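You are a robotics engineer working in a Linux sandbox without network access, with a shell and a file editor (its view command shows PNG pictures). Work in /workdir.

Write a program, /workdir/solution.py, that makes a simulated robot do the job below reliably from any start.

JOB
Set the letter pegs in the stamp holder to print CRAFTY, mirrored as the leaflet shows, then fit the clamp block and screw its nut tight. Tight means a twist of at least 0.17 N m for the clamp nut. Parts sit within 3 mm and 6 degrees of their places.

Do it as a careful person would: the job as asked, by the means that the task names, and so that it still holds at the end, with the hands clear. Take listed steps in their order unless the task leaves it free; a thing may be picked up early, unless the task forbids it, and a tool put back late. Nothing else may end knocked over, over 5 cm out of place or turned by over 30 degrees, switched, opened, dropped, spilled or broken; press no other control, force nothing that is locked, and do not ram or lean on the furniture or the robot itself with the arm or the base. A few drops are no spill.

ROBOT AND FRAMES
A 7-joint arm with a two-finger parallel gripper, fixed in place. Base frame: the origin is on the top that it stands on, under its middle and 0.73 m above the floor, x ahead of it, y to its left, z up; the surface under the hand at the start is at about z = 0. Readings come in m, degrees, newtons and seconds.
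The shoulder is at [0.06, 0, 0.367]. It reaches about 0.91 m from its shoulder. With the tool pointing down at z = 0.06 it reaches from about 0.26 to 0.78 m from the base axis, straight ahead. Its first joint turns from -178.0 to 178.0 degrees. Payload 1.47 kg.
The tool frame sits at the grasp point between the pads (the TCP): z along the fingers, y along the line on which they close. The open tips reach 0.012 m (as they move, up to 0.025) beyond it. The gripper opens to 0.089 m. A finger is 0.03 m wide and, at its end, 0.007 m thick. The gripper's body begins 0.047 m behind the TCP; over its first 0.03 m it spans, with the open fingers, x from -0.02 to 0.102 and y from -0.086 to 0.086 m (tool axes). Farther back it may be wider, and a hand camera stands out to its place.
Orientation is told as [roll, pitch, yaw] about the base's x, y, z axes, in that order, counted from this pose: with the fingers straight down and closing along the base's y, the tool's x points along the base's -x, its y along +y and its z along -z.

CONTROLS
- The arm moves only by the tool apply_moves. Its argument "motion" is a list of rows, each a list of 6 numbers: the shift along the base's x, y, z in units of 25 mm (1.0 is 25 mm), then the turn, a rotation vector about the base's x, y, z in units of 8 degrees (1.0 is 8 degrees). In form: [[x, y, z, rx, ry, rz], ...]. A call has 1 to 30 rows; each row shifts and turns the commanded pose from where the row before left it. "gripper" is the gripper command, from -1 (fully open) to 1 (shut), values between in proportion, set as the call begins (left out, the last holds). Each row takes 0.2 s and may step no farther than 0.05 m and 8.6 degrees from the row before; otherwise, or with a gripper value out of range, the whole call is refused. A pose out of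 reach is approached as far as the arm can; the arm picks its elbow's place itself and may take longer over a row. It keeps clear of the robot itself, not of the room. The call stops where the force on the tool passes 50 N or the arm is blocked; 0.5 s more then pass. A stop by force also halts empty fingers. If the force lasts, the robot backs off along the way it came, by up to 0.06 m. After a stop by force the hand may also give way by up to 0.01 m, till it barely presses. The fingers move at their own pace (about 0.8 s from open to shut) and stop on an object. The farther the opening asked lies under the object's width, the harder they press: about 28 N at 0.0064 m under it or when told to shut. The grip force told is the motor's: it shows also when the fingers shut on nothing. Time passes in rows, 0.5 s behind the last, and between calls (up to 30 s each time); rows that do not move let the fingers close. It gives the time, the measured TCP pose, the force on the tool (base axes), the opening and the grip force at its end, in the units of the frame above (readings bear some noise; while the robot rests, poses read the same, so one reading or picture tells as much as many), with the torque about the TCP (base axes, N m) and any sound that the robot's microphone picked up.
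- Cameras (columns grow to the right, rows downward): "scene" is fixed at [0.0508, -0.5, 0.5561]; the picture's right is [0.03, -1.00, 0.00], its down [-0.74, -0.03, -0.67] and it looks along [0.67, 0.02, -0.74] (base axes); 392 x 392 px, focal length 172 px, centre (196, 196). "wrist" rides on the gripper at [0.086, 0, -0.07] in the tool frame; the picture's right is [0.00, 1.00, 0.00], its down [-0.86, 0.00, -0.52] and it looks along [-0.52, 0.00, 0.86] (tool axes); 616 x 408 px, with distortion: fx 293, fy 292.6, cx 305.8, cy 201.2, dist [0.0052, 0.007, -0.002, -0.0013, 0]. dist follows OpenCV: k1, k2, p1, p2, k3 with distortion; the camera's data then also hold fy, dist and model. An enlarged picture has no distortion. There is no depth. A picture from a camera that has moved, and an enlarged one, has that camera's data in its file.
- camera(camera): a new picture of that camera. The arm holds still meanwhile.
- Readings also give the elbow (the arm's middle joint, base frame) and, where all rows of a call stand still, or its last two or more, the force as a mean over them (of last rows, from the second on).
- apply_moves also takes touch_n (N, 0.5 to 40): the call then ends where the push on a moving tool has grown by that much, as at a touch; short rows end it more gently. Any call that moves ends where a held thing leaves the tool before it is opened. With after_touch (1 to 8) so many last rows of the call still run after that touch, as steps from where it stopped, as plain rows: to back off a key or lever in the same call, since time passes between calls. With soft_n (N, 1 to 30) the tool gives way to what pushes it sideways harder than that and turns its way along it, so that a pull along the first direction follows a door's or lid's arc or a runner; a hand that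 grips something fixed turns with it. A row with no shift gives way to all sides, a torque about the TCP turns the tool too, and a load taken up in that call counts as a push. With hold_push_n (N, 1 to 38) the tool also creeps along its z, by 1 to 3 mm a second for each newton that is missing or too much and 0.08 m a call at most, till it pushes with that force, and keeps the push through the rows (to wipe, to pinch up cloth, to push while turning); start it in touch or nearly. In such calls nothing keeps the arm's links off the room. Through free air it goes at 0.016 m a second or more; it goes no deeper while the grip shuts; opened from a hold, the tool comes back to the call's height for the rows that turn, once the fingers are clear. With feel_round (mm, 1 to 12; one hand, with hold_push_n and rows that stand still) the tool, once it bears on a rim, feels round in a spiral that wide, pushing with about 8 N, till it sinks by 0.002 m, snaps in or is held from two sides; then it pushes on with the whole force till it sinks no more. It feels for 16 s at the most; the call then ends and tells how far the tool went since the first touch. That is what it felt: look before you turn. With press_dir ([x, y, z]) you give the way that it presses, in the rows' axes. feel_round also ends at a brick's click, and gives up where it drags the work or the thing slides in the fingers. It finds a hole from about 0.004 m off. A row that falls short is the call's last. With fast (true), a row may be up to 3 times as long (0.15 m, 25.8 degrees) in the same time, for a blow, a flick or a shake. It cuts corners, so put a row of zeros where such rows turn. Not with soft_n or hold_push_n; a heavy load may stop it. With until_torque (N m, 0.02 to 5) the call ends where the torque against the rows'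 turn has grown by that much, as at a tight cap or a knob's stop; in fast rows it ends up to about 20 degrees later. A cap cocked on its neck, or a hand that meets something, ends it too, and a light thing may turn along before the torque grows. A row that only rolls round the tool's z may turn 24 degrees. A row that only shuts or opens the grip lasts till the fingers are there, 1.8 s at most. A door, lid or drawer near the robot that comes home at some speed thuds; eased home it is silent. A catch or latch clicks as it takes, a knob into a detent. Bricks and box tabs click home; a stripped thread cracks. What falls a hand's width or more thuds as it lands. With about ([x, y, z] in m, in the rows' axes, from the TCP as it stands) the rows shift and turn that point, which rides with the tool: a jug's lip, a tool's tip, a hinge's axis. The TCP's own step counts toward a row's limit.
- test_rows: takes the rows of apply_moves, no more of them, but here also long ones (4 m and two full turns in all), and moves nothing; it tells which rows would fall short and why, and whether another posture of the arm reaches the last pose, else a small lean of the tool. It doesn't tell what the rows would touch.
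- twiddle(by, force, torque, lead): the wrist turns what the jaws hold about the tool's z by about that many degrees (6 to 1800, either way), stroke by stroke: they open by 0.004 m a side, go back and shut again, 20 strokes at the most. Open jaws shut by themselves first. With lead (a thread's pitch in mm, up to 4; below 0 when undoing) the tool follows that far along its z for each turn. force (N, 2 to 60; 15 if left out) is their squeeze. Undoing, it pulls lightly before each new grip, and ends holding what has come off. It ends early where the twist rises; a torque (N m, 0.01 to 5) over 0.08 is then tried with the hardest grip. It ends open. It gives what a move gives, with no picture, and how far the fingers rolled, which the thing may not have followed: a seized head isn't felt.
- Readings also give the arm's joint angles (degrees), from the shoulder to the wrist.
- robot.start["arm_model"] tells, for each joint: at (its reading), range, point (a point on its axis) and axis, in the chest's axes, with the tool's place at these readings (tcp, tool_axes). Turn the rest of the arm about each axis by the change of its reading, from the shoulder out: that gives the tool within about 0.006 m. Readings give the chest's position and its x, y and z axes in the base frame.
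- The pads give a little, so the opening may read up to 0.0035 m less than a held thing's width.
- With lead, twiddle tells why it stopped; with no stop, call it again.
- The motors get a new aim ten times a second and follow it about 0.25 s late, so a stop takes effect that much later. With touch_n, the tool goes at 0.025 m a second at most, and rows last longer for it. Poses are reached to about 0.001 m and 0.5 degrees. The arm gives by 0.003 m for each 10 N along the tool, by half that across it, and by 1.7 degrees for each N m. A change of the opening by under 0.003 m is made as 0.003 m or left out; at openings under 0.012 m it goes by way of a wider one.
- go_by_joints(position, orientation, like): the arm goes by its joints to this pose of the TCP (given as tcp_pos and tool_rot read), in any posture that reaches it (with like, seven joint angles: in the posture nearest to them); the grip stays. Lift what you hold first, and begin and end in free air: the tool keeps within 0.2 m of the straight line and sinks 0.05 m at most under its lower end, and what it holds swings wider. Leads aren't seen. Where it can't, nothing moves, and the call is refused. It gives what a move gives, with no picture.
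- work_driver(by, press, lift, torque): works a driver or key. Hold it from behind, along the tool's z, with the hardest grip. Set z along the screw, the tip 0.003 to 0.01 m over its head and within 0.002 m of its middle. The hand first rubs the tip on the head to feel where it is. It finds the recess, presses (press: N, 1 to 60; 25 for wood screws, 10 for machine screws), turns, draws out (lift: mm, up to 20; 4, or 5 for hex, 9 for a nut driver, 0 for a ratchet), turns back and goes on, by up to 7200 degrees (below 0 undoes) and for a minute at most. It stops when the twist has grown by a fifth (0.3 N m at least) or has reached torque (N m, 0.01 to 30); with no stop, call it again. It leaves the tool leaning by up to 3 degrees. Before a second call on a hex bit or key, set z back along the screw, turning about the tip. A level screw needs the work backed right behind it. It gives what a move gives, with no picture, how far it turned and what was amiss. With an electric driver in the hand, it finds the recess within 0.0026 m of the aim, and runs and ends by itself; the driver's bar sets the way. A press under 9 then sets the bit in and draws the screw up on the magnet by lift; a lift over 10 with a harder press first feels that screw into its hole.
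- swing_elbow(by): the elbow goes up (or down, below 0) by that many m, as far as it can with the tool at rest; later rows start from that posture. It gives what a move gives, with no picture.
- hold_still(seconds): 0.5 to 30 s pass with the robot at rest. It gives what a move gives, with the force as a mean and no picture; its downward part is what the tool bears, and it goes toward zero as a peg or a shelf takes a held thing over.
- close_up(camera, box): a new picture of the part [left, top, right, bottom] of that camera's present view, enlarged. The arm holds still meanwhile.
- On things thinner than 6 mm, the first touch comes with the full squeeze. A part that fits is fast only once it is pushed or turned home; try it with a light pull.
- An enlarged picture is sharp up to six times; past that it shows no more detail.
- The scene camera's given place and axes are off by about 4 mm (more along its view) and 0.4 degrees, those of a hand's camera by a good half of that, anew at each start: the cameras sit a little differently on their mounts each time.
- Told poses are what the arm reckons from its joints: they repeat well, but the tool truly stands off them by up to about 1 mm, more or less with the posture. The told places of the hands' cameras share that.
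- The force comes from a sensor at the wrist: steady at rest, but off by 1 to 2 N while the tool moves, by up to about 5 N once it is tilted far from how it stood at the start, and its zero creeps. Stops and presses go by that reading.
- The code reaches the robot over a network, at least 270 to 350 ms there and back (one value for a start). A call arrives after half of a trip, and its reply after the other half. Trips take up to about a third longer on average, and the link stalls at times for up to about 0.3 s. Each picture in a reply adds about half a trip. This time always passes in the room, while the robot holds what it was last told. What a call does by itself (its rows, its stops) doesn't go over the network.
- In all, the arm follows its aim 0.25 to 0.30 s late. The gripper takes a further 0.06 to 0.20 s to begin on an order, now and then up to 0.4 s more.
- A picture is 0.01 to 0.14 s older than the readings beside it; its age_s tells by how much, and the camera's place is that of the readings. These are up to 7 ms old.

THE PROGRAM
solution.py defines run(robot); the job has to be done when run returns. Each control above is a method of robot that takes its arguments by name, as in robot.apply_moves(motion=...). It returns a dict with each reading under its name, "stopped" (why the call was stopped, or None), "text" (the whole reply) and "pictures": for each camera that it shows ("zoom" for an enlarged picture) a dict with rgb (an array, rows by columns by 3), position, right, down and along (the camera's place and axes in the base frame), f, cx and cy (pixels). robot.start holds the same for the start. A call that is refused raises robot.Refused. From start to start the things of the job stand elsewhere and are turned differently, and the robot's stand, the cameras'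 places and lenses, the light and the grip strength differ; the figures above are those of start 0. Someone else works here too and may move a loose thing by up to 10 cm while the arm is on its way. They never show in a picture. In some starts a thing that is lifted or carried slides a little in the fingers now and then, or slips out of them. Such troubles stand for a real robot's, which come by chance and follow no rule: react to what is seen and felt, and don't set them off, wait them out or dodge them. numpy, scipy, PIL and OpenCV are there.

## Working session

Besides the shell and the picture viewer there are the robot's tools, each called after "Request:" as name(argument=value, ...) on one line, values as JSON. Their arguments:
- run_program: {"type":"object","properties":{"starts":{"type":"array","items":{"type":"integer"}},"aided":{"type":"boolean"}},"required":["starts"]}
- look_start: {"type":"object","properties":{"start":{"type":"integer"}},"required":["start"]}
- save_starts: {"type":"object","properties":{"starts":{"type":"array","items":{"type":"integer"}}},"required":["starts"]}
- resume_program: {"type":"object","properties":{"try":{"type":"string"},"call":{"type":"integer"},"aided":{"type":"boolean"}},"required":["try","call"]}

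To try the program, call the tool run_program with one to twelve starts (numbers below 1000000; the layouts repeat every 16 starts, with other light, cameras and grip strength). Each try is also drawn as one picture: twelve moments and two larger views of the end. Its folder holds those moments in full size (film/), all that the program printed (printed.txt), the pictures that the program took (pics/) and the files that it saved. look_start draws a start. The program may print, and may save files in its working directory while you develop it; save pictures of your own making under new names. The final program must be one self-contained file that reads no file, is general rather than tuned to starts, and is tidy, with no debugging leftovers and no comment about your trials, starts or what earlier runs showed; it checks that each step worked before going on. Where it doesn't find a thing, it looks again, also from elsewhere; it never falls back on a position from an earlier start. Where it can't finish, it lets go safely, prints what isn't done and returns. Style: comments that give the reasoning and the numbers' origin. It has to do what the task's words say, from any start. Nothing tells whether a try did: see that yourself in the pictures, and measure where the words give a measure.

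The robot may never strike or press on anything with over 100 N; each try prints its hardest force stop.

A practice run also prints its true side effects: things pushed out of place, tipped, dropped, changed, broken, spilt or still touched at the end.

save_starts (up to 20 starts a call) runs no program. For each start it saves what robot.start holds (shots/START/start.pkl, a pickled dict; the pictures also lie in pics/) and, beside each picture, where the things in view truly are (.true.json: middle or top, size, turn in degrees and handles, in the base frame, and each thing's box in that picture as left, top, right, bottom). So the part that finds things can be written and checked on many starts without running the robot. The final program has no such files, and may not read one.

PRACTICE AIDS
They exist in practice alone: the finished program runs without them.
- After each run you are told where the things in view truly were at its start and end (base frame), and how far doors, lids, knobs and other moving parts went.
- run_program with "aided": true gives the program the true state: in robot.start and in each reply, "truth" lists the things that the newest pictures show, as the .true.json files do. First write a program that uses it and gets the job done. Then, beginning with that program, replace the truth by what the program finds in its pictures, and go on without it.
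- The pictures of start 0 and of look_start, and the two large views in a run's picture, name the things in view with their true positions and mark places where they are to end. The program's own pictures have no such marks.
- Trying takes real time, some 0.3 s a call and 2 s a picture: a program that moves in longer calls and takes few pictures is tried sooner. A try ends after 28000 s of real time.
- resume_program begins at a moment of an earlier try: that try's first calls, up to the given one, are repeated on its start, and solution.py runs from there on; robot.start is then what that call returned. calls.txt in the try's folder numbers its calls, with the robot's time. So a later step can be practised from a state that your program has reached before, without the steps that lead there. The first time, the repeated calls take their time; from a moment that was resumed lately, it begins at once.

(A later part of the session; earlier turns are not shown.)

```bash
cd /workdir; cat src/10_geometry.py src/20_pictures.py
```

```text
import itertools

import cv2
import numpy as np
from scipy.optimize import least_squares
from scipy.spatial.transform import Rotation

# ---------------------------------------------------------------- geometry
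# Poses are 4 x 4 matrices, lengths are in m and angles in degrees.

EX, EY, UP = np.eye(3)
FINGERS_DOWN = np.diag([-1.0, 1.0, -1.0])   # the tool's axes at tool_rot = 0


def pose(position=(0, 0, 0), axes=None):
    result = np.eye(4)
    result[:3, 3] = position
    if axes is not None:
        result[:3, :3] = axes
    return result


def turn(axis, degrees):
    return Rotation.from_rotvec(np.multiply(axis, degrees), degrees=True).as_matrix()


def flat_pose(x, y, z, yaw):
    return pose((x, y, z), turn(UP, yaw))


def shifted(frame, shift):
    return pose(shift) @ frame


def carry(frame, points):
    """Points given in a frame, told in that frame's parent."""
    return np.asarray(points, float) @ frame[:3, :3].T + frame[:3, 3]


def within(frame, points):
    """Points of the parent, told in the frame."""
    return (np.asarray(points, float) - frame[:3, 3]) @ frame[:3, :3]


def unit(vector):
    return vector / np.maximum(np.linalg.norm(vector, axis=-1, keepdims=True), 1e-12)


def wrap(degrees):
    return (degrees + 180) % 360 - 180


def heading(vector):
    return np.degrees(np.arctan2(vector[..., 1], vector[..., 0]))


def angle(a, b):
    return np.degrees(np.arccos(np.clip(np.sum(unit(a) * unit(b), -1), -1, 1)))


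def swing(a, b):
    """The shortest rotation that takes direction a to direction b."""
    return turn(unit(np.cross(a, b)), angle(a, b))


def turn_between(a, b):
    return Rotation.from_matrix(b[:3, :3] @ a[:3, :3].T).as_rotvec(degrees=True)


def gap(a, b):
    return np.linalg.norm(a[:3, 3] - b[:3, 3])


def slab(x, y, z):
    """A box, as its pose and half sizes, from its ranges along the three axes."""
    ranges = np.array([x, y, z], float)
    return pose(ranges.mean(1)), np.abs(ranges[:, 1] - ranges[:, 0]) / 2


def moved(frame, boxes):
    return [(frame @ box, half) for box, half in boxes]


def box_corners(half):
    return np.array(list(itertools.product((-1, 1), repeat=3))) * half


def box_distance(frame, half, points):
    outside = np.abs(within(frame, points)) - half
    return np.linalg.norm(np.maximum(outside, 0), axis=-1) + np.minimum(outside.max(-1), 0)


class Trouble(Exception):
    """A step did not work; whoever asked for it looks again and decides."""


# ---------------------------------------------------------------- pictures

def ramp(value, low, high):
    return np.clip((value - low) / (high - low), 0, 1)


class Picture:
    """A picture without distortion. Blinds are boxes that hide what is behind."""

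    def __init__(self, data, mount=np.eye(4), gains=1.0, blinds=()):
        self.rgb = cv2.GaussianBlur(np.float32(data["rgb"] * gains), (0, 0), 0.7)
        self.told = pose(data["position"], np.transpose([data["right"], data["down"], data["along"]]))
        self.camera = self.told @ mount
        self.focal = data["f"]
        self.centre = np.array([data["cx"], data["cy"]]) - 0.5     # as array indices
        self.blinds = list(blinds)

    @property
    def eye(self):
        return self.camera[:3, 3]

    def pixels(self, points, camera=None):
        local = within(self.camera if camera is None else camera, points)
        return self.centre + self.focal * local[..., :2] / np.maximum(local[..., 2:], 1e-4)

    def pixel_size(self, point):
        return within(self.camera, point)[..., 2] / self.focal

    def on_level(self, pixels, height):
        flat = (np.asarray(pixels) - self.centre) / self.focal
        rays = np.concatenate([flat, np.ones_like(flat[..., :1])], -1) @ self.camera[:3, :3].T
        return self.eye + rays * (height - self.eye[2]) / np.minimum(rays[..., 2:], -1e-3)

    def shows(self, points, blinds=()):
        pixels = self.pixels(points)
        inside = ((pixels > 2) & (pixels < np.array(self.rgb.shape[1::-1]) - 3)).all(-1)
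        return inside & ~hidden(self.eye, points, [*self.blinds, *blinds])


def hidden(eye, points, boxes):
    result = np.zeros(np.shape(points)[:-1], bool)
    for frame, half in boxes:
        start = within(frame, eye)
        way = within(frame, points) - start + 1e-12
        first, last = (-half - start) / way, (half - start) / way
        enters, leaves = np.minimum(first, last).max(-1), np.maximum(first, last).min(-1)
        result |= (enters < leaves) & (leaves > 0) & (enters < 0.997)
    return result


def sample(image, pixels):
    rows = np.float32(pixels).reshape(-1, pixels.shape[-2], 2)
    values = cv2.remap(image, rows, None, cv2.INTER_LINEAR, borderMode=cv2.BORDER_REPLICATE)
    return values.reshape(pixels.shape[:-1] + image.shape[2:])


class Edges:
    """Points along the edges of a solid, each with the edge's direction and the
    normals of the two faces that meet there. A round face has no edges of its
    own: its lines count only where they form the outline. Sided edges are known
    to have the redder side on their left, seen from above."""

    def __init__(self, lines, spacing, sided=False):
        self.sided, rows = sided, []
        for start, end, left, right, is_round in lines:
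            start, way = np.array(start, float), np.subtract(end, start)
            count = max(1, round(np.linalg.norm(way) / spacing))
            rows += [[*(start + way * (k + 0.5) / count), *unit(way), *left, *right, is_round]
                     for k in range(count)]
        rows = np.array(rows)
        self.points, self.ways, self.left, self.right = np.split(rows[:, :12], 4, 1)
        self.is_round = rows[:, 12] > 0

    def seen_from(self, eye):
        """Which points are in sight, and which of these lie on the outline."""
        view = unit(eye[..., None, :] - self.points)
        left, right = np.sum(view * self.left, -1), np.sum(view * self.right, -1)
        outline = left * right < 0
        # Next to a face seen almost edge-on, an inner edge merges with the outline.
        return outline | ((np.minimum(left, right) > 0.12) & ~self.is_round), outline

    def in_picture(self, picture, frame):
        """The points' pixels, and the direction across the edge at each."""
        pixels = picture.pixels(carry(frame, self.points))
        along = unit(picture.pixels(carry(frame, self.points + 1e-4 * self.ways)) - pixels)
        return pixels, along[..., ::-1] * (1, -1)


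def prism(section, low, high):
    """The edge lines of an upright prism; the section runs anticlockwise."""
    lines, count = [], len(section)
    corners = np.c_[section, np.zeros(count)]
    normals = unit(np.cross(np.roll(corners, -1, 0) - corners, UP))
    for k in range(count):
        a, b = corners[k], corners[(k + 1) % count]
        lines += [(a + high * UP, b + high * UP, normals[k], UP, False),
                  (a + low * UP, b + low * UP, normals[k], -UP, False),
                  (a + low * UP, a + high * UP, normals[k], normals[k - 1], count > 4)]
    return lines


def rectangle(half_x, half_y, x=0.0, y=0.0):
    return np.array([(-1, -1), (1, -1), (1, 1), (-1, 1)]) * (half_x, half_y) + (x, y)


def circle(radius, x=0.0, count=24):
    angles = np.arange(count) * 2 * np.pi / count
    return np.c_[x + radius * np.cos(angles), radius * np.sin(angles)]


def nearest_edges(picture, pixels, across, reach, sided):
    """For each point, the offset (pixels) to a change of colour nearby, and how
    clear that is, from 0 to 1. The points first vote for a common shift, so that
    they don't settle on different ones of several parallel edges."""
    steps = int(3 * reach) + 3
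    offsets = np.arange(-steps, steps + 1) / 2
    colours = sample(picture.rgb, pixels[:, None] + offsets[:, None] * across[:, None])
    change = np.gradient(colours, axis=1) * 2
    slope = np.linalg.norm(change, axis=-1) * (change[..., 0] > 0 if sided else 1)
    contrast = slope / (colours.mean(-1) + 25)
    rows = np.arange(len(pixels))

    shifts = np.stack(np.meshgrid(*[np.linspace(-reach, reach, 31)] * 2), -1).reshape(-1, 2)
    expected = shifts[np.linalg.norm(shifts, axis=1) <= reach] @ across.T
    votes = np.minimum(contrast, 0.2)[rows, np.round(2 * expected).astype(int) + steps].sum(1)
    expected = expected[votes.argmax()]

    worth = np.sqrt(contrast) * np.exp(-((offsets - expected[:, None]) / max(reach / 2, 1.5)) ** 2)
    worth = worth[:, 1:-1] * (slope[:, 1:-1] >= slope[:, :-2]) * (slope[:, 1:-1] > slope[:, 2:])
    best = worth.argmax(1) + 1
    before, at, after = (slope[rows, best + k] for k in (-1, 0, 1))
    fine = np.clip((after - before) / np.maximum(2 * at - before - after, 1e-6) / 4, -0.25, 0.25)
    return offsets[best] + fine, ramp(contrast[rows, best], 0.04, 0.14) * (worth.max(1) > 0)


def fit_edges(edges, pictures, model, spreads, reaches, blinds=(), usable=True):
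    """Changes a model's numbers, from zero, till its edges lie on the pictures'.

    model(numbers) gives the solid's pose and the correction of the cameras;
    spreads tell how far each number is expected to be off; reaches (m) tell how
    far each round looks. Gives the numbers and the share of edges confirmed."""
    spreads, numbers = np.array(spreads, float), np.zeros(len(spreads))
    for reach in reaches:
        frame, correction = model(numbers)
        pairs = []
        for picture in pictures:
            picture.camera, kept = picture.camera @ correction, picture.camera
            seen = usable & edges.seen_from(within(frame, picture.eye))[0] & picture.shows(
                carry(frame, edges.points), moved(frame, blinds))
            if seen.any():
                pixels, across = (each[seen] for each in edges.in_picture(picture, frame))
                size = picture.pixel_size(frame[:3, 3])
                offset, clear = nearest_edges(picture, pixels, across, max(reach / size, 1.5), edges.sided)
                pairs.append((picture, edges.points[seen], pixels + offset[:, None] * across,
                              across, clear, max(reach / size / 4, 0.5)))
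            picture.camera = kept
        if not pairs:
            return numbers, 0.0

        def misses(numbers):
            frame, correction = model(numbers)
            return np.concatenate([
                np.sum((p.pixels(carry(frame, points), p.camera @ correction) - found) * across, 1) / noise
                for p, points, found, across, _, noise in pairs])

        clear = np.concatenate([pair[4] for pair in pairs])
        for _ in range(3):
            miss = misses(numbers)
            slopes = np.transpose([(misses(numbers + step) - miss) * 100 for step in np.diag(spreads) / 100])
            # Stray points lose their say; neighbouring points err alike, so four count as one.
            weight = clear / (1 + miss ** 2) / 4
            numbers = numbers - spreads * np.linalg.solve(
                slopes.T @ (slopes * weight[:, None]) + np.eye(len(numbers)),
                slopes.T @ (miss * weight) + numbers / spreads)
    return numbers, np.mean(clear * (np.abs(misses(numbers)) < 2))
```

```bash
cd /workdir; cat src/25_bench.py
```

```text
# ---------------------------------------------------------------- the mat and the holder
# Their frame has its origin on the table under the middle of both, x toward the
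# holder's open end and y toward the leaflet. Sizes were measured in pictures.

MAT_HALF, MAT_TOP = np.array([0.3, 0.13]), 0.006
FLOOR, RAIL_TOP, STUD_TOP, STUD_X = 0.028, 0.040, 0.059, 0.060
LEAFLET_HALF = 0.21
MAT_COLOUR = np.array([0.69, 1.0, 0.98])        # in light that leaves the table grey


def top_lines(corners, height):
    return [((*a, height), (*b, height), UP, UP, False) for a, b in zip(corners, corners[1:])]


def holder_lines():
    """The holder's clearest edges: its brass frame and the pale cleats round it."""
    lines = top_lines([(0.08, 0.0147), (-0.08, 0.0147), (-0.08, -0.0147), (0.08, -0.0147)], RAIL_TOP)
    lines += top_lines([(-0.076, -0.009), (-0.076, 0.009)], RAIL_TOP)
    for cleat in (rectangle(0.00965, 0.0263, -0.08035), rectangle(0.0063, 0.0263),
                  rectangle(0.00965, 0.0263, 0.08035)):
        lines += top_lines([*cleat, cleat[0]], 0.014)
    return lines


MAT_EDGES = Edges(top_lines([-MAT_HALF, *rectangle(*MAT_HALF)[::-1]], MAT_TOP), 0.01, sided=True)
HOLDER_EDGES = Edges(holder_lines(), 0.002, sided=True)
HOLDER_BOXES = [slab((-0.082, 0.082), (-0.018, 0.018), (0, FLOOR)),
                slab((-0.08, 0.08), (0.0104, 0.0147), (FLOOR, RAIL_TOP)),
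                slab((-0.08, 0.08), (-0.0147, -0.0104), (FLOOR, RAIL_TOP)),
                slab((-0.08, -0.076), (-0.0104, 0.0104), (FLOOR, RAIL_TOP))]


def mat_likeness(rgb):
    """1 for the mat's blue-green, 0 for the warm colours of the room."""
    red, green, blue = np.log(np.moveaxis(rgb, -1, 0) + 5)
    return ramp(green - red, 0.08, 0.18) * ramp(green - blue, -0.15, -0.05)


def search_mat(pictures, step=0.008):
    """The place where a mat-sized patch of the table is greenest against its
    border, and the share of that patch which is seen to be green."""
    axis = np.arange(-1.0, 1.0, step)
    grid = np.stack([*np.meshgrid(axis, axis), np.full((len(axis),) * 2, MAT_TOP)], -1)
    green = np.float32(np.max([p.shows(grid) * mat_likeness(sample(p.rgb, p.pixels(grid)))
                               for p in pictures], 0))
    size, found = np.round(MAT_HALF / step).astype(int) * 2 + 1, []
    for yaw in range(0, 180, 2):
        turned = sample(green, (carry(flat_pose(0, 0, 0, yaw), grid)[..., :2] - axis[0]) / step)
        inside, wider = (cv2.boxFilter(turned, -1, tuple(map(int, each)), normalize=False)
                         for each in (size, size + 8))
        score = cv2.GaussianBlur(2 * inside - wider, (0, 0), 1)
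        best = np.unravel_index(score.argmax(), score.shape)
        found.append((score[best] / size.prod(), yaw, grid[best] * (1, 1, 0)))
    share, yaw, place = max(found, key=lambda each: each[0])
    # The leaflet faces the robot from beyond the mat.
    return flat_pose(0, 0, 0, yaw) @ flat_pose(*place, 180 * (place[1] < 0)), share


def white_balance(pictures, mat):
    """Gains that take the camera's colour cast out, judged by the mat."""
    grid = np.stack(np.meshgrid(np.linspace(-0.28, 0.28, 30), np.linspace(-0.11, 0.11, 12), MAT_TOP), -1)
    points = carry(mat, grid.reshape(-1, 3))
    colours = np.vstack([sample(p.rgb, p.pixels(points))[p.shows(points)] for p in pictures])
    return MAT_COLOUR / np.median(colours / (colours[:, 1:2] + 1), axis=0)


def fit_mat(pictures, mat):
    def model(numbers):
        return mat @ flat_pose(numbers[0], numbers[1], 0, numbers[2]), np.eye(4)

    numbers, share = fit_edges(MAT_EDGES, pictures, model, (0.02, 0.02, 3), (0.02, 0.012, 0.008, 0.004))
    return model(numbers)[0], share


def fit_holder(pictures, holder):
    """The holder's pose and the error of the camera's mount, which views from
    different sides tell apart. The mount's spreads are the data sheet's."""
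    def model(numbers):
        return holder @ flat_pose(*numbers[:4]), pose(numbers[4:7], turn(numbers[7:], 1))

    spreads = (0.005, 0.005, 0.001, 1, 0.002, 0.002, 0.004, 0.25, 0.25, 0.25)
    reaches = (0.012, 0.006, 0.003, 0.0015, 0.001, 0.0007)
    numbers, share = fit_edges(HOLDER_EDGES, pictures, model, spreads, reaches, HOLDER_BOXES)
    return *model(numbers), share


def follow_holder(picture, holder):
    """The holder as one picture shows it: it has a little play between its
    cleats, and the arm's errors change with its posture."""
    def model(numbers):
        return holder @ flat_pose(numbers[0], numbers[1], 0, numbers[2]), np.eye(4)

    numbers, share = fit_edges(HOLDER_EDGES, [picture], model, (0.001, 0.001, 0.3),
                               (0.002, 0.001, 0.0007), HOLDER_BOXES)
    return model(numbers)[0] if share > 0.5 else holder


def find_leaflet(pictures, mat):
    """The pose of the leaflet's foot: the first long, straight edge beyond the mat."""
    along, away = np.arange(-0.36, 0.36, 0.004), np.arange(0.142, 0.26, 0.001)
    grid = np.stack([*np.meshgrid(along, away), np.zeros((len(away), len(along)))], -1)
    contrast = np.zeros(grid.shape[:2], np.float32)
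    for picture in pictures:
        points = carry(mat, grid)
        light = np.log(sample(picture.rgb, picture.pixels(points)).mean(-1) + 20)
        contrast = np.maximum(contrast, ramp(np.abs(np.gradient(light, axis=0)), 0.01, 0.04) * picture.shows(points))
    found = []
    for yaw in np.arange(-10, 10.1, 0.5):
        rows = np.arange(len(away))[:, None] + along * np.tan(np.radians(yaw)) / 0.001
        straight = sample(np.float32(contrast), np.stack(np.broadcast_arrays(np.arange(len(along)), rows), -1))
        share = cv2.blur(straight, (int(2 * LEAFLET_HALF / 0.004), 1), borderType=cv2.BORDER_CONSTANT)
        for row in np.flatnonzero(share.max(1) > 0.6)[:1]:
            column = share[row:row + 3].max(0).argmax()
            found.append((share[row:row + 3].max() - 20 * away[row], yaw, along[column], away[row]))
    if not found:
        return None
    _, yaw, x, y = max(found)
    return mat @ flat_pose(0, y, 0, yaw) @ pose((x, 0, 0))
```

```bash
cd /workdir; cat src/30_parts.py
```

```text
# ---------------------------------------------------------------- the parts

def arc_stroke():
    angles = np.radians(np.linspace(-132, 132, 12))
    return np.c_[-0.7 + 5.2 * np.cos(angles), 6.4 * np.sin(angles)]


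# The raised, mirrored letters as strokes (mm), seen from above with their tops toward +y.
STEM = [(4.5, -6.5), (4.5, 6.5)]
BOWL = [(4.5, 6.5), (-2, 6.5), (-4.4, 3.2), (-2, 0), (4.5, 0)]
BARS = [[(4.5, 6.5), (-4.5, 6.5)], [(4.5, 0), (-2.9, 0)]]
STROKES = {
    "C": [arc_stroke()],
    "R": [STEM, BOWL, [(0.2, 0), (-4.5, -6.4)]],
    "A": [[(-4.5, -6.5), (0, 6.5), (4.5, -6.5)], [(-2.9, -2.2), (2.9, -2.2)]],
    "F": [STEM, *BARS],
    "T": [BARS[0], [(0, 6.5), (0, -6.4)]],
    "Y": [[(-4.5, 6.5), (0, 0.3), (4.5, 6.5)], [(0, 0.3), (0, -6.4)]],
    "P": [STEM, BOWL],
    "E": [STEM, *BARS, [(4.5, -6.5), (-4.5, -6.5)]]}
HOLE_X = 0.013      # the block's hole, from the block's middle


class Kind:
    """What one part looks like. Its own z is up when it sits in the holder.

    colour is (hue, hue tolerance, least saturation, most saturation); marks are
    dark points (letter or holes) on the top and the underside; twins are the turns
    that leave its outline the same, and rests the ways in which it can lie; the
    relief (edge lines) is what stands out from its body on one end."""

    def __init__(self, name, section, half_height, colour, marks, twins, rests, relief=()):
        self.name, self.colour, self.marks, self.twins, self.rests = name, colour, marks, twins, rests
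        self.is_round = len(section) > 4
        self.half = np.r_[section.max(0), half_height]
        # Rounded edges put the outline 0.2 mm inside the box.
        body = prism(section - 0.0002 * np.sign(section), 0.0002 - half_height, half_height - 0.0002)
        self.edges, self.sparse_edges = Edges(body, 0.002), Edges(body, 0.005)
        self.all_edges = Edges([*body, *relief], 0.002)
        self.hull = np.vstack([Edges(prism(section, -half_height, half_height), 0.002).points, self.all_edges.points])
        self.box = slab(*zip(self.hull.min(0), self.hull.max(0)))
        self.relief_side = np.sign(self.box[0][2, 3])
        # The skin: points on the faces, 2 mm in from the edges, with their normals.
        rim = self.sparse_edges
        self.skin = np.vstack([(rim.points - 0.002 * way)[~rim.is_round] for way in (rim.right, rim.left)])
        self.normals = np.vstack([way[~rim.is_round] for way in (rim.left, rim.right)])

    def likeness(self, rgb):
        hsv = cv2.cvtColor(np.float32(rgb).reshape(-1, 1, 3), cv2.COLOR_RGB2HSV).reshape(rgb.shape)
        hue, tolerance, least, most = self.colour
        match = (ramp(np.abs(wrap(hsv[..., 0] - hue)), 1.6 * tolerance, tolerance)
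                 * ramp(hsv[..., 1], least - 0.1, least) * ramp(hsv[..., 1], most + 0.1, most))
        # Brass and pale wood lose their colour where they are overexposed.
        return np.maximum(match, 0.8 * ramp(rgb[..., 1], 205, 230) * (30 < hue < 50))

    def depth_below(self, axes):
        """How far the part reaches below its middle when it is turned so."""
        return -(self.hull @ axes[2]).min()


def peg(letter, colour):
    """A peg of 16 x 20 x 34 mm with its letter, 2.7 mm wide and 2 mm high, on top."""
    pieces = []
    for stroke in STROKES[letter]:
        for a, b in zip(stroke, stroke[1:]):
            points = np.linspace((*a, 19), (*b, 19), 1 + round(np.linalg.norm(np.subtract(a, b)) / 1.5)) / 1000
            pieces += zip(points, points[1:])
    marks, relief = np.mean(pieces, 1), []
    for a, b in pieces + [piece[::-1] for piece in pieces]:
        out = unit(np.cross(b - a, UP))
        a, b = a + 0.00135 * out, b + 0.00135 * out
        if np.linalg.norm(marks - (a + b) / 2, axis=1).min() > 0.0013:
            relief += [(a, b, out, UP, True), (a - 0.002 * UP, b - 0.002 * UP, out, -UP, True)]
    return Kind(f"peg {letter}", rectangle(0.008, 0.010), 0.017, colour, marks, relief=relief,
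                twins=[np.eye(3), *(turn(axis, 180) for axis in (EX, EY, UP))],
                rests=[np.eye(3), turn(EX, 90), turn(EY, 90)])


def holes(x, *heights):
    return np.array([(*point, z) for z in heights for point in circle(0.002, x, 8)])


# From the closed end to the stud. Seen from above the word runs from right to left, as on the leaflet.
PEGS = [peg("Y", (1, 10, 0.45, 1)), peg("T", (0, 200, 0, 0.17)), peg("F", (25, 7, 0.5, 1)),
        peg("A", (220, 14, 0.45, 1)), peg("R", (48, 7, 0.45, 1)), peg("C", (124, 22, 0.3, 1))]
SPARE_PEGS = [peg("P", (332, 16, 0.25, 0.55)), peg("E", (262, 16, 0.3, 1))]
BLOCK = Kind("clamp block", rectangle(0.025, 0.010), 0.010, (38, 14, 0.15, 0.5), holes(HOLE_X, -0.010, 0.010),
             twins=[turn(EX, roll) @ turn(UP, yaw) for roll in (0, 90) for yaw in (0, 180)],
             rests=[np.eye(3), turn(EY, 90)])
# A knurled disc, 9 mm thick, on a hub of 3 mm.
NUT = Kind("clamp nut", circle(0.0125), 0.0045, (42, 9, 0.5, 1), holes(0, -0.0075, 0.0045),
           twins=[np.eye(3)], rests=[turn(EX, roll) for roll in (0, 90, 180, 270)],
           relief=prism(circle(0.007), -0.0075, -0.0045)[1::3])
KINDS = [*PEGS, BLOCK, NUT, *SPARE_PEGS]
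SURE = 0.66         # a part scores 0.75 to 1, and what merely resembles one 0.6 at most


class Sighting:
    """A part's pose as found in a picture, and how well the picture bears it out."""

    def __init__(self, kind, frame, picture, edge_share):
        self.kind, self.picture = kind, picture
        twins = [frame @ pose(axes=twin) for twin in kind.twins]
        marks = [self.mark_contrast(twin) for twin in twins]
        self.frame = twins[int(np.argmax(marks))]
        self.twins = [twin for twin, mark in zip(twins, marks) if mark > max(marks) - 0.05]

        eye, points = within(frame, picture.eye), carry(frame, kind.skin)
        facing = np.maximum(np.sum(unit(eye - kind.skin) * kind.normals, -1), 0)
        weight = facing * picture.shows(points)
        inside = weight @ kind.likeness(sample(picture.rgb, picture.pixels(points))) / (weight.sum() + 1e-6)
        rim = kind.edges.points[kind.edges.seen_from(eye)[1]]
        outside = kind.likeness(sample(picture.rgb, picture.pixels(carry(frame, rim + 0.004 * unit(rim))))).mean()
        self.in_sight = weight.sum() / facing.sum()
        self.terms = np.array([edge_share, inside, outside, max(marks), self.in_sight])
        self.score = (0.55 * edge_share + 0.3 * inside - 0.1 * outside + 0.3 * max(marks)) * ramp(self.in_sight, 0.2, 0.9)

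    def frame_like(self, former):
        """Of the poses that look alike in this picture, the one nearest to the former."""
        frames = self.twins
        if self.kind is BLOCK:
            frames = [frame @ pose(axes=turn(EX, 180 * (frame[2, 2] < -0.3))) for frame in frames]
            frames += [frame @ pose(axes=turn(EX, 180)) for frame in frames if frame[2, 2] < 0.3]
        if former is None:
            return frames[0]
        if self.kind.is_round:
            return pose(self.frame[:3, 3], swing(former[:3, 2], self.frame[:3, 2]) @ former[:3, :3])
        return min(frames, key=lambda frame: np.linalg.norm(turn_between(former, frame)))

    def mark_contrast(self, frame):
        """Up to 0.5 if the marks in sight are dark, down to -0.5 if they are not,
        and 0 if they face away."""
        kind, picture, total = self.kind, self.picture, 0.0
        eye = within(frame, picture.eye)
        for side in (-1, 1):
            marks = carry(frame, kind.marks[kind.marks[:, 2] * side > 0])
            face = carry(frame, kind.skin[kind.normals[:, 2] * side > 0.5])
            if len(marks):
                bright = np.percentile(sample(picture.rgb, picture.pixels(face)).max(-1), 60) + 1
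                dark = ramp(sample(picture.rgb, picture.pixels(marks)).max(-1) / bright, 0.85, 0.65)
                facing = ramp(side * unit(eye - side * kind.half[2] * UP)[2], 0.3, 0.42)
                total += facing * np.mean((dark - 0.5) * picture.shows(marks))
        return total


def likely_pixels(picture, kinds, mat):
    """For each kind, the pixels about which the picture has that kind's colour
    and stands out from the mat or the table."""
    small = cv2.resize(picture.rgb, None, fx=0.25, fy=0.25, interpolation=cv2.INTER_AREA)
    pixels = np.stack(np.meshgrid(*map(np.arange, small.shape[1::-1])), -1) * 4 + 1.5
    points = picture.on_level(pixels, MAT_TOP)
    outside = (np.abs(within(mat, points)[..., :2]) - MAT_HALF).max(-1)
    in_sight = picture.shows(points)
    millimetre = 0.001 / 4 / np.median(picture.pixel_size(points))
    odd, pad = np.ones(outside.shape), min(int(35 * millimetre), 120)
    for ground, edge in ((outside < 0, outside < 0.004), (outside > 0, outside > -0.004)):
        if np.any(ground & in_sight):
            usual = np.median(small[ground & in_sight], axis=0)
            plain = np.where((ground & in_sight)[..., None], small, usual) - usual
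            plain = np.clip(np.pad(plain, ((pad, pad), (pad, pad), (0, 0))) + usual, 0, 255)
            around = cv2.medianBlur(np.uint8(plain), 2 * pad + 1)[pad:-pad, pad:-pad]
            differs = ramp(np.linalg.norm(small - around, axis=-1) / (around.mean(-1) + 25), 0.1, 0.3)
            odd = np.where(edge, np.minimum(odd, differs), odd)
    for kind in kinds:
        evidence = cv2.GaussianBlur(kind.likeness(small) * odd * in_sight, (0, 0), 7 * millimetre)
        for _ in range(5):
            best = np.unravel_index(evidence.argmax(), evidence.shape)
            if evidence[best] > 0.15:
                yield kind, pixels[best]
                evidence[np.linalg.norm(points - points[best], axis=-1) < 0.028] = 0


class Patch:
    """A square of a picture, redrawn at about 1 mm a pixel for trying many poses."""

    HALF, SLIDE = 64, 14

    def __init__(self, picture, kind, pixel):
        self.picture, self.kind, self.pixel = picture, kind, pixel
        self.scale = 0.001 / picture.pixel_size(picture.on_level(pixel, 0.018))
        grid = np.stack(np.meshgrid(*[np.arange(-self.HALF, self.HALF + 1)] * 2), -1)
        rgb = sample(cv2.GaussianBlur(picture.rgb, (0, 0), 0.4 * self.scale), pixel + self.scale * grid)
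        down, right = np.gradient(np.log(rgb + 20), axis=(0, 1))
        layers = []
        for direction in np.arange(8) * np.pi / 8:
            # The change across this direction less that along it, so that grain and spots don't count.
            cos, sin = np.cos(direction), np.sin(direction)
            net = np.linalg.norm(cos * right + sin * down, axis=-1) - np.linalg.norm(cos * down - sin * right, axis=-1)
            layers.append(cv2.GaussianBlur(cv2.dilate(ramp(net, 0.015, 0.09), np.ones((2, 2))), (0, 0), 0.9))
        bright = rgb.max(-1) + 1
        dark = ramp(bright / cv2.morphologyEx(bright, cv2.MORPH_CLOSE, np.ones((9, 9))), 0.9, 0.6)
        layers += [cv2.GaussianBlur(layer, (0, 0), 0.8) for layer in (kind.likeness(rgb), dark - 0.4)]
        size = 2 * self.SLIDE + 1
        self.windows = np.lib.stride_tricks.sliding_window_view(np.float32(layers), (size, size), (1, 2))[..., ::2, ::2]

    def mean_at(self, layers, pixels, weights):
        """The layers' mean over the pixels, for every slide of 2 mm steps."""
        corner = np.round((pixels - self.pixel) / self.scale).astype(int) + self.HALF - self.SLIDE
        corner = np.clip(corner, 0, self.windows.shape[1] - 1)
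        return self.windows[layers, corner[:, 1], corner[:, 0]][weights].mean(0)

    def best_of(self, turns, support):
        """The best pose with one of the turns, resting at the height of the support."""
        kind, picture, found = self.kind, self.picture, []
        for axes in turns:
            height = support + kind.depth_below(axes)
            frame = pose(picture.on_level(self.pixel, height), axes)
            eye = within(frame, picture.eye)
            pixels, across = kind.sparse_edges.in_picture(picture, frame)
            layers = np.round(heading(across) / 22.5).astype(int) % 8
            score = 2 * self.mean_at(layers, pixels, kind.sparse_edges.seen_from(eye)[0]) + self.mean_at(
                8, picture.pixels(carry(frame, kind.skin)), np.sum(unit(eye - kind.skin) * kind.normals, -1) > 0.2)
            for twin in kind.twins:
                # On an upright face, shade would pass for a mark.
                on_top = kind.marks[:, 2] * (axes @ twin)[2, 2] > 0.7 * kind.half[2]
                marks = picture.pixels(carry(frame, kind.marks @ twin.T))
                total = score + (1.5 * self.mean_at(9, marks, on_top) if on_top.any() else 0)
                slide = 2 * np.array(np.unravel_index(total.argmax(), total.shape))[::-1] - self.SLIDE
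                found.append((total.max(), pose(picture.on_level(self.pixel + slide * self.scale, height), axes @ twin)))
        return max(found, key=lambda each: each[0])


def fit_part(picture, kind, place, spreads, reach=0.003):
    """Fits a part's edges to a picture; place(numbers) gives the part's pose."""
    frame = place(np.zeros(len(spreads)))
    shows_relief = unit(within(frame, picture.eye))[2] * kind.relief_side > 0.3 and abs(frame[2, 2]) > 0.4
    numbers, share = fit_edges(kind.all_edges if shows_relief else kind.edges, [picture],
                               lambda numbers: (place(numbers), np.eye(4)), spreads, np.geomspace(reach, 0.0008, 5))
    return Sighting(kind, place(numbers), picture, share)


def refine(picture, kind, frame, leaning):
    """Fits a resting part; only one that leans may change its tilt."""
    support = frame[2, 3] - kind.depth_below(frame[:3, :3])

    def place(numbers):
        axes = turn(numbers[2:], 1) @ frame[:3, :3]
        return pose((*(frame[:2, 3] + numbers[:2]), support + kind.depth_below(axes)), axes)

    tilt = 10 if leaning else 1e-3
    return fit_part(picture, kind, place, (0.005, 0.005, tilt, tilt, 10))


def sight_held(picture, kind, tool, hold):
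    """Between flat pads a part can only slide along them and swivel about the
    line of the jaws. Far-off poses are tried if the expected one doesn't fit."""
    def fit(slide, swivel, spread):
        def place(numbers):
            return tool @ pose(hold[:3, 3] + slide + numbers[:3], turn(EY, swivel + numbers[3]) @ hold[:3, :3])

        return fit_part(picture, kind, place, (spread, 0.0005, spread, 1500 * spread))

    best = fit(np.zeros(3), 0, 0.002)
    if best.score < 0.8:
        others = [fit(np.array([x, 0, z]), swivel, 0.005)
                  for x in (-0.005, 0, 0.005) for z in (0, 0.004, 0.009) for swivel in (-30, -12, 0, 12, 30)]
        best = max(best, *others, key=lambda each: each.score - 0.03 * (each is not best))
    return best


def sight_seated(picture, kind, seat):
    """Fits a part that should be in its seat."""
    def place(numbers):
        return seat @ pose(numbers[:3], turn(EY, numbers[3]))

    return fit_part(picture, kind, place, (0.003, 0.001, 0.0005, 2), reach=0.004)


def beyond_mat(mat, point):
    """How far a point lies outside the mat, and the direction of the nearest edge."""
    local = within(mat, point)[:2]
    side = np.argmax(np.abs(local) - MAT_HALF)
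    return abs(local[side]) - MAT_HALF[side], np.cross(UP, mat[:3, side]) * np.sign(local[side])


def sight_part(picture, kind, pixel, mat):
    """The best pose for a part seen about this pixel: on the mat, on the table,
    or leaning from the mat's edge down to the table."""
    patch = Patch(picture, kind, pixel)
    beyond, edge = beyond_mat(mat, picture.on_level(pixel, 0.015))
    tries = []
    for rest in kind.rests:
        yaws = [0] if kind.is_round and abs(rest[2, 2]) > 0.5 else range(0, 180, 10)
        turns = [turn(UP, yaw) @ rest for yaw in yaws]
        tries += [(*patch.best_of(turns, support), False) for support, possible
                  in ((MAT_TOP, beyond < 0.015), (0, beyond > -0.015)) if possible]
        if -0.015 < beyond < 0.03:
            tries += [(*patch.best_of([turn(edge, lean) @ axes for axes in turns], 0), True) for lean in (12, 26, 42)]
    tries.sort(key=lambda each: -each[0])
    sightings = []
    for score, frame, leaning in tries[:5]:
        if score > 0.75 * tries[0][0]:
            sighting = refine(picture, kind, frame, leaning)
            sighting.score -= implausible(sighting, mat)
            sightings.append(sighting)
    return max(sightings, key=lambda each: each.score)


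def implausible(sighting, mat):
    """A handicap for a pose that sinks into the mat, floats, or leans at all."""
    frame, kind = sighting.frame, sighting.kind
    points = carry(frame, kind.hull)
    clearance = box_distance(mat, np.r_[MAT_HALF, MAT_TOP], points).min()
    if np.abs(frame[2, :3]).max() < 0.9999:
        return 0.05 + 0.1 * ramp(abs(clearance), 0.002, 0.005)
    if points[:, 2].min() > MAT_TOP / 2:
        return 0.2 * ramp(beyond_mat(mat, frame[:3, 3])[0], 0.001, 0.004)
    return 0.2 * ramp(-clearance, 0.001, 0.004)


def sight_parts(pictures, kinds, mat):
    """The best sighting of each kind that the pictures bear out. A patch of a
    picture counts for one part only, the one that fits it best."""
    sightings = [sight_part(picture, kind, pixel, mat)
                 for picture in pictures for kind, pixel in likely_pixels(picture, kinds, mat)]
    found = {}
    for each in sorted(sightings, key=lambda each: -each.score):
        ground = each.picture.on_level(each.picture.pixels(each.frame[:3, 3]), 0)
        taken = [(other.frame, other.kind.half) for other in found.values()]
        if each.score > SURE and each.kind not in found and not hidden(each.picture.eye, ground, taken):
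            found[each.kind] = each
    return found
```

```bash
cd /workdir; cat src/35_world.py src/40_arm.py src/45_grasps.py
```

```text
# ---------------------------------------------------------------- what stands where

STAND = [slab((-0.14, 0.14), (-0.127, 0.213), (0, 0.10)),       # the robot's plate,
         slab((-0.075, 0.075), (-0.075, 0.075), (0, 0.42)),     # its column
         slab((-0.138, -0.082), (0.147, 0.203), (0, 1.2))]      # and its pole
CLEATS = slab((-0.09, 0.09), (-0.0263, 0.0263), (0, 0.014))
STUD = slab((STUD_X - 0.003, STUD_X + 0.003), (-0.003, 0.003), (FLOOR, STUD_TOP))
CLUTTER_TOP = 0.066     # nothing on the mat is taller than a peg in the holder


class Bench:
    """What the pictures have shown so far, as boxes to keep clear of."""

    def __init__(self, mat):
        self.mat = self.holder = mat
        self.leaflet = None
        self.parts = {}

    def ground(self):
        return moved(self.mat, [slab((-2, 2), (-2, 2), (-1, 0)),
                                (pose(), np.r_[MAT_HALF, MAT_TOP])])

    def backdrop(self):
        """The leaflet, which leans back by 30 degrees, the strip on either side of
        it, where a sample leans by 15 degrees, and the wall behind. Till the
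        leaflet is found, it counts as standing all along the mat's far edge."""
        foot, half = ((self.mat @ pose((0, 0.15, 0)), 1.0) if self.leaflet is None
                      else (self.leaflet, LEAFLET_HALF))
        strip = self.mat @ pose((within(self.mat, foot[:3, 3])[0], 0.18, 0), turn(EX, -15))
        return (moved(foot @ pose(axes=turn(EX, -30)), [slab((-half, half), (0, 0.1), (0, 0.31))])
                + moved(strip, [slab((side * half, side * 1.1), (0, 0.3), (0, 0.25)) for side in (-1, 1)])
                + moved(self.mat, [slab((-1, 1), (0.41, 1), (0, 1))]))

    def furniture(self):
        return STAND + self.backdrop()

    def holder_boxes(self):
        return moved(self.holder, [*HOLDER_BOXES, CLEATS, STUD])

    def part_boxes(self, without=None):
        return [(frame @ kind.box[0], kind.box[1]) for kind, frame in self.parts.items() if kind is not without]

    def obstacles(self, without=None):
        return self.furniture() + self.holder_boxes() + self.part_boxes(without)

    def seat(self, kind):
        """Where a part belongs: the pegs side by side from the end wall, at
        x = -0.076, the block's hole over the stud and the nut on the block."""
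        if kind is NUT:
            return self.holder @ pose((STUD_X, 0, FLOOR + 0.020 + NUT.depth_below(np.eye(3))))
        x = STUD_X - HOLE_X if kind is BLOCK else -0.068 + 0.016 * PEGS.index(kind)
        return self.holder @ pose((x, 0, FLOOR + kind.half[2]))

    def free_spots(self, kind, near):
        """Places on the mat with room all round and in easy reach, the best first."""
        grid = np.stack(np.meshgrid(np.arange(-0.26, 0.27, 0.02), np.arange(-0.09, 0.1, 0.02), MAT_TOP), -1)
        spots = carry(self.mat, grid.reshape(-1, 3))
        room = np.min([box_distance(*box, spots) for box in self.obstacles(kind)], 0)
        cost = (0.05 * np.linalg.norm(spots - near, axis=1) - np.minimum(room, 0.075)
                + np.maximum(np.abs(np.hypot(spots[:, 0], spots[:, 1]) - 0.5) - 0.1, 0))
        chosen = []
        for spot in spots[np.argsort(cost)]:
            if len(chosen) < 4 and all(np.linalg.norm(spot - other) > 0.05 for other in chosen):
                chosen.append(spot)
        return chosen


def clearance(tools, balls, boxes):
    """For each tool pose, the least distance between the balls and the boxes."""
    tools = np.asarray(tools)
    points = balls[:, :3] @ tools[:, :3, :3].transpose(0, 2, 1) + tools[:, None, :3, 3]
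    return np.min([(box_distance(*box, points) - balls[:, 3]).min(1) for box in boxes], 0)
# ---------------------------------------------------------------- the arm

FULL_OPENING = 0.0888
CAMERA = pose((0.086, 0, -0.0708),
              np.array([[0, 1, 0], [-0.855, 0, -0.5186], [-0.5186, 0, 0.855]]).T)


def tip_reach(opening):
    """How far the tips lie beyond the TCP: they ride on 55 mm links, which
    gives the 12 mm when open and the 25 mm at most of the data sheet."""
    return np.sqrt(0.055 ** 2 - (opening / 2 - 0.0089) ** 2) - 0.030


def hand_balls(opening):
    """The hand as balls (x, y, z, radius) in the tool frame. The fingers are
    true to size; the body, whose shape is known less well, has 5 mm to spare."""
    tip, balls = tip_reach(opening), []
    for side in (-1, 1):
        pad = side * opening / 2
        balls += [(x, pad + side * 0.0035, tip - back, 0.0035)
                  for x in np.linspace(-0.0125, 0.0125, 5) for back in (0.0035, 0.010, 0.017)]
        balls += [(x, pad + side * 0.007, tip - back, 0.0065)
                  for x in (-0.009, 0, 0.009) for back in (0.026, 0.036)]
        balls += [(x, pad + side * 0.012, tip - 0.051, 0.013) for x in (-0.005, 0.005)]
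        balls += [(0, side * (0.04 + opening / 4), -0.062, 0.024), (0, side * 0.02, -0.072, 0.026),
                  (0, side * 0.025, -0.115, 0.043), (0.087, side * 0.008, -0.080, 0.032)]
    balls += [(0.05, 0, -0.10, 0.025), (0, 0, -0.16, 0.05), (0, 0, -0.2, 0.05), (0, 0, -0.247, 0.06)]
    return np.array(balls)


def finger_boxes(opening):
    """What of the hand its camera sees, in the tool frame."""
    tip, pad = tip_reach(opening), opening / 2 + 0.001
    return [box for side in (-1, 1) for box in (
        slab((-0.016, 0.016), (side * pad, side * (pad + 0.012)), (tip - 0.05, tip)),
        slab((-0.02, 0.02), (side * pad, side * (pad + 0.04)), (-0.06, tip - 0.04)))]


class Chain:
    """The arm's kinematics, for many poses at once."""

    def __init__(self, start):
        model = start["arm_model"]
        chest = pose(start["chest position"], np.transpose(start["chest axes"]))
        self.zero = np.radians(model["at"])
        self.limits = np.radians(model["range"])
        self.points = carry(chest, model["point"])
        self.axes = unit(np.array(model["axis"]) @ chest[:3, :3].T)
        self.tool = chest @ pose(model["tcp"], np.transpose(model["tool_axes"]))

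    def forward(self, joints):
        axes, shift = np.eye(3)[None], np.zeros((len(joints), 3))
        points, directions = [], []
        for k in range(7):
            points.append(axes @ self.points[k] + shift)
            directions.append(axes @ self.axes[k] + 0 * shift)
            step = Rotation.from_rotvec(np.outer(joints[:, k] - self.zero[k], self.axes[k]))
            axes = axes @ step.as_matrix()
            shift = points[-1] - axes @ self.points[k]
        return (axes @ self.tool[:3, 3] + shift, axes @ self.tool[:3, :3],
                np.stack(points, 1), np.stack(directions, 1))

    def solve(self, tools):
        """Elbow-up joint angles, whether they reach each pose with some
        margin, and the places of the elbow and the wrist."""
        tools = np.asarray(tools)
        place, axes = tools[:, :3, 3], tools[:, :3, :3]
        joints = np.tile(np.radians([0, 30, 0, 105, 0, 45, 0.0]), (len(tools), 1))
        joints[:, 0] = np.radians(heading(place - 0.2 * axes[:, :, 2]))
        level = unit(np.cross(axes[:, :, 1] * (1, 1, 0), -UP))
        joints[:, 6] = np.radians(wrap(np.degrees(joints[:, 0]) - heading(level)))
        for count in range(24):
            at, at_axes, points, directions = self.forward(joints)
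            twist = Rotation.from_matrix(axes @ at_axes.transpose(0, 2, 1)).as_rotvec()
            error = np.hstack([place - at, 0.3 * twist])
            jacobian = np.concatenate([np.cross(directions, at[:, None] - points),
                                       0.3 * directions], 2).transpose(0, 2, 1)
            # The spare freedom keeps the upper arm and the forearm little twisted.
            wish = -joints * (0, 0, 0.3, 0, 0.1, 0, 0) * (count < 18)
            damped = jacobian @ jacobian.transpose(0, 2, 1) + 3e-4 * np.eye(6)
            pull = np.linalg.solve(damped, error[..., None] - jacobian @ wish[..., None])
            step = wish + (jacobian.transpose(0, 2, 1) @ pull)[..., 0]
            joints = joints + step / np.maximum(1, np.abs(step).max(1, keepdims=True) / 0.4)
        joints[:, 6] = np.radians(wrap(np.degrees(joints[:, 6])))
        room = np.degrees(np.minimum(joints - self.limits[:, 0], self.limits[:, 1] - joints))
        # The arm is straight at an elbow angle of about 23 degrees.
        good = ((np.linalg.norm(error, axis=1) < 0.001) & (room > (8, 5, 8, 2, 8, 5, 8)).all(1)
                & (joints[:, 3] > np.radians(42)))
        return np.degrees(joints), good, points[:, 3], points[:, 5]


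def polar(tool, last_joint):
    """A tool pose as radius, bearing, height, spin and tilt. Moving evenly in
    these numbers keeps the hand away from the base and turns the wrist the way
    round that its last joint allows."""
    bearing = heading(tool[:3, 3])
    axes = turn(UP, -bearing) @ tool[:3, :3]
    tilt = swing(-UP, axes[:, 2])
    spin = -heading(tilt.T @ axes[:, 0])
    return np.r_[np.hypot(*tool[:2, 3]), bearing, tool[2, 3], last_joint + wrap(spin - last_joint),
                 Rotation.from_matrix(tilt).as_rotvec(degrees=True)]


def from_polar(numbers):
    radius, bearing, height, spin = numbers[:4]
    axes = turn(numbers[4:], 1) @ turn(UP, 180 - spin) @ FINGERS_DOWN
    return flat_pose(0, 0, 0, bearing) @ pose((radius, 0, height), axes)


def line(start, end, step=0.045):
    """Poses from start (left out) to end, one for each row."""
    twist = turn_between(start, end)
    count = int(max(1, np.ceil(gap(start, end) / step), np.ceil(np.linalg.norm(twist) / 8)))
    return [pose(start[:3, 3] + t * (end[:3, 3] - start[:3, 3]), turn(twist, t) @ start[:3, :3])
            for t in np.arange(1, count + 1) / count]


def arc(start, end):
    """Poses between two sets of polar numbers, one for each row."""
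    count = 1
    while True:
        path = [from_polar(start + t * (end - start)) for t in np.linspace(0, 1, count + 1)]
        worst = max(max(gap(a, b) / 0.045, np.linalg.norm(turn_between(a, b)) / 8.3)
                    for a, b in zip(path, path[1:]))
        if worst <= 1:
            return path[1:]
        count = max(count + 1, int(count * worst))


class Arm:
    """The robot's controls, in terms of poses."""

    def __init__(self, robot):
        self.robot = robot
        self.state = robot.start
        self.chain = Chain(robot.start)
        self.lens = robot.start["pictures"]["wrist"]

    @property
    def tool(self):
        axes = Rotation.from_euler("xyz", self.state["tool_rot"], degrees=True).as_matrix()
        return pose(self.state["tcp_pos"], axes @ FINGERS_DOWN)

    @property
    def opening(self):
        return self.state["gripper_width"]

    def rows(self, path):
        return [[*((b[:3, 3] - a[:3, 3]) / 0.025), *(turn_between(a, b) / 8)]
                for a, b in zip([self.tool] + path, path)]

    def follow(self, path, **options):
        """Runs the poses as rows; tells whether all of them ran. Two still rows
        at the end let the arm, which lags by 0.3 s, arrive."""
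        rows = self.rows(path) + [[0] * 6] * 2
        for first in range(0, len(rows), 30):
            self.state = self.robot.apply_moves(motion=rows[first:first + 30], **options)
            if self.state["stopped"] or any("out of reach" in key for key in self.state):
                return False
        return True

    def move(self, goal, step=0.045, **options):
        return self.follow(line(self.tool, goal, step), **options)

    def shift(self, shift, step=0.045, **options):
        return self.move(shifted(self.tool, shift), step, **options)

    def can_follow(self, path):
        picks = np.unique(np.linspace(0, len(path) - 1, 30).round().astype(int))
        return "would fall short" not in self.robot.test_rows(motion=self.rows([path[k] for k in picks]))

    def raise_elbow(self):
        """The controller lets the elbow drift sideways, which costs reach and
        changes the arm's small errors; this brings it back on top."""
        elbow = self.chain.solve([self.tool])[2][0]
        if np.linalg.norm(elbow - self.state["elbow"]) > 0.04:
            self.state = self.robot.swing_elbow(by=max(elbow[2] - self.state["elbow"][2], 0) + 0.01)

    def open_to(self, opening):
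        command = float(np.clip(1 - 2 * opening / FULL_OPENING, -1, 1))
        self.state = self.robot.apply_moves(motion=[[0] * 6], gripper=command)

    def enlarge(self, box):
        return self.robot.close_up(camera="wrist", box=[int(edge) for edge in box])["pictures"]["zoom"]

    def box_about(self, point, radius):
        """The part of the hand camera's view that holds a ball about the point."""
        lens = self.lens
        x, y, depth = within(self.tool @ CAMERA, point)
        depth = max(depth, 0.03)
        size = np.array(lens["rgb"].shape[1::-1])
        # Past six times an enlargement shows no more detail.
        half = size / 2 * np.clip(2 * lens["f"] * radius / depth / size[1], 1 / 6, 1)
        middle = np.clip([lens["cx"] + lens["f"] * x / depth, lens["cy"] + lens["f"] * y / depth], half, size - half)
        return [*(middle - half), *(middle + half)]
# ---------------------------------------------------------------- ways to hold a part
# A hold is the part's pose in the tool frame.

FINGER_ROOM = 0.007     # between each open pad and the part
LEAST_ROOM = 0.0025     # between the hand and anything else


def held_width(kind, hold):
    return 2 * (kind.half[0] if kind.is_round else kind.half[np.abs(hold[1, :3]).argmax()])


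def grip_balls(width):
    """The hand both open round a part and shut on it."""
    return np.vstack([hand_balls(width + 2 * FINGER_ROOM), hand_balls(width)])


def fitting_holds(kind):
    """The holds with which a part can go straight into the holder: from above,
    with the pads over the rails.

    The middle between the tips is given in the part's frame. A peg stands out
    past the pads' edge by 1.5 mm, so that it meets its neighbour before they do.
    The block stands 8 mm above the rails, and the nut's disc is 9 mm thick."""
    tips = {BLOCK: (0.005, 0, 0.003), NUT: (0, 0, -0.003)}.get(kind, (0.0085, 0, 0))
    reach = tip_reach(2 * kind.half[1])
    return [pose((0, 0, reach), FINGERS_DOWN @ turn(UP, spin)) @ pose(np.negative(tips))
            for spin in range(0, 360, 15 if kind.is_round else 180)]


def fits_still(kind, tips, tilt):
    """Whether a part can go into the holder with the tips at this place in its frame."""
    if kind is NUT:
        return abs(tips[0]) < 0.008 and abs(tips[1]) < 0.008 and tips[2] < 0.001 and tilt < 5
    if kind is BLOCK:
        return tips[0] > -0.005 and 0 < tips[2] - 0.015 * np.sin(np.radians(tilt)) < 0.007
    return 0.0075 < tips[0] < 0.015 and -0.003 < tips[2] < 0.01 and tilt < 5


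def uprightness(kind, up):
    """1 for a part whose own direction up points up, as it must in the holder."""
    return abs(up[2]) if kind is BLOCK else up[2]


def resting_ups(kind, closing):
    """The part's own directions that can point up while the jaws close level."""
    along = UP if kind.is_round else np.roll(np.eye(3)[np.abs(closing).argmax()], 1)
    return [sign * way for way in (along, unit(np.cross(closing, along))) for sign in (1, -1)]


def pad_cover(kind, holds):
    """The share of the gripped face (of a round part, the line) that lies under the pad."""
    grid = np.array(list(itertools.product(np.linspace(-0.9, 0.9, 7), repeat=3))) * kind.half
    if kind.is_round:
        grid *= (0.2, 0.2, 1)
    points = grid @ holds[:, :3, :3].transpose(0, 2, 1) + holds[:, None, :3, 3]
    tip = tip_reach(held_width(kind, holds[0]))
    return np.mean((np.abs(points[..., 0]) < 0.014) & (points[..., 2] < tip - 0.001) & (points[..., 2] > tip - 0.03), 1)


def relay_holds(kind, frame, bench):
    """Holds with which a part can be taken to a free spot, and be turned about
    the line of the jaws on the way; those that bring it nearest to upright first."""
    up = frame[2, :3]
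    if kind.is_round:
        level = heading(np.cross(UP, up))
        closings = [turn(UP, level + spin) @ EX for spin in range(0, 360, 30)]
    else:
        closings = [*np.eye(3), *-np.eye(3)]
    near = [box for box in bench.obstacles(kind) if box_distance(*box, frame[:3, 3]) < 0.3]
    offsets = np.array(list(itertools.product(np.arange(-0.014, 0.015, 0.002), [0], np.arange(-0.014, 0.014, 0.002))))
    found = []
    for closing, pitch in itertools.product(closings, range(-70, 71, 10)):
        if abs(closing @ up) > 0.25:
            continue
        fingers = turn(closing, pitch) @ unit(closing * (closing @ up) - up)
        axes = np.array([np.cross(closing, fingers), closing, fingers])
        width = held_width(kind, pose(axes=axes))
        balls = grip_balls(width)
        holds = np.array([pose(offset + tip_reach(width) * UP, axes) for offset in offsets])
        cover = pad_cover(kind, holds) / (1.7 if kind.is_round else 1)
        holds, cover = holds[cover > 0.25], cover[cover > 0.25]
        tools = frame @ np.linalg.inv(holds)
        keep = clearance(tools, balls, bench.ground()) > LEAST_ROOM
        if not keep.any():
            continue
        holds, cover, room = holds[keep], cover[keep], clearance(tools[keep], balls, near)
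        for new_up in resting_ups(kind, closing):
            # How high the hand stays above the mat when the part rests that way up.
            way = axes @ new_up
            height = (balls[:, :3] @ way - balls[:, 3]).min() - holds[:, :3, 3] @ way - (kind.hull @ new_up).min()
            worth = np.minimum(cover, 0.55) + 40 * np.minimum(room, 0.008) + 20 * np.minimum(height, 0.005)
            worth[(room < LEAST_ROOM) | (height < LEAST_ROOM)] = 0
            if worth.any() and way[2] < -0.3:
                slant = abs(pitch) + angle(way, -UP)
                best = np.argmax(worth - np.abs(holds[:, 0, 3]))
                found.append((5 * uprightness(kind, new_up) + worth[best] - slant / 300, holds[best]))
    return [hold for _, hold in sorted(found, key=lambda each: -each[0])]


def resting_poses(kind, hold, spots):
    """Poses in which a held part can be set down, those nearest to upright first."""
    ups = [up for up in resting_ups(kind, hold[1, :3]) if hold[2, :3] @ up < -0.2]
    for up in sorted(ups, key=lambda up: -uprightness(kind, up)):
        side = unit(np.cross(hold[1, :3], up))
        axes = np.array([side, np.cross(up, side), up])
        for spot in spots:
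            yield [pose(spot + kind.depth_below(axes) * UP, turn(UP, yaw) @ axes) for yaw in range(0, 360, 20)]


def view_poses(point, distance, spins, pitches):
    """Tool poses that show a point 12 degrees above the picture's middle, clear of the fingers."""
    offset = carry(CAMERA, distance * turn(EX, 12) @ UP)
    turns = [turn(UP, spin) @ turn(EY, pitch) @ FINGERS_DOWN for pitch in pitches for spin in spins]
    return [pose(point - axes @ offset, axes) for axes in turns]
```

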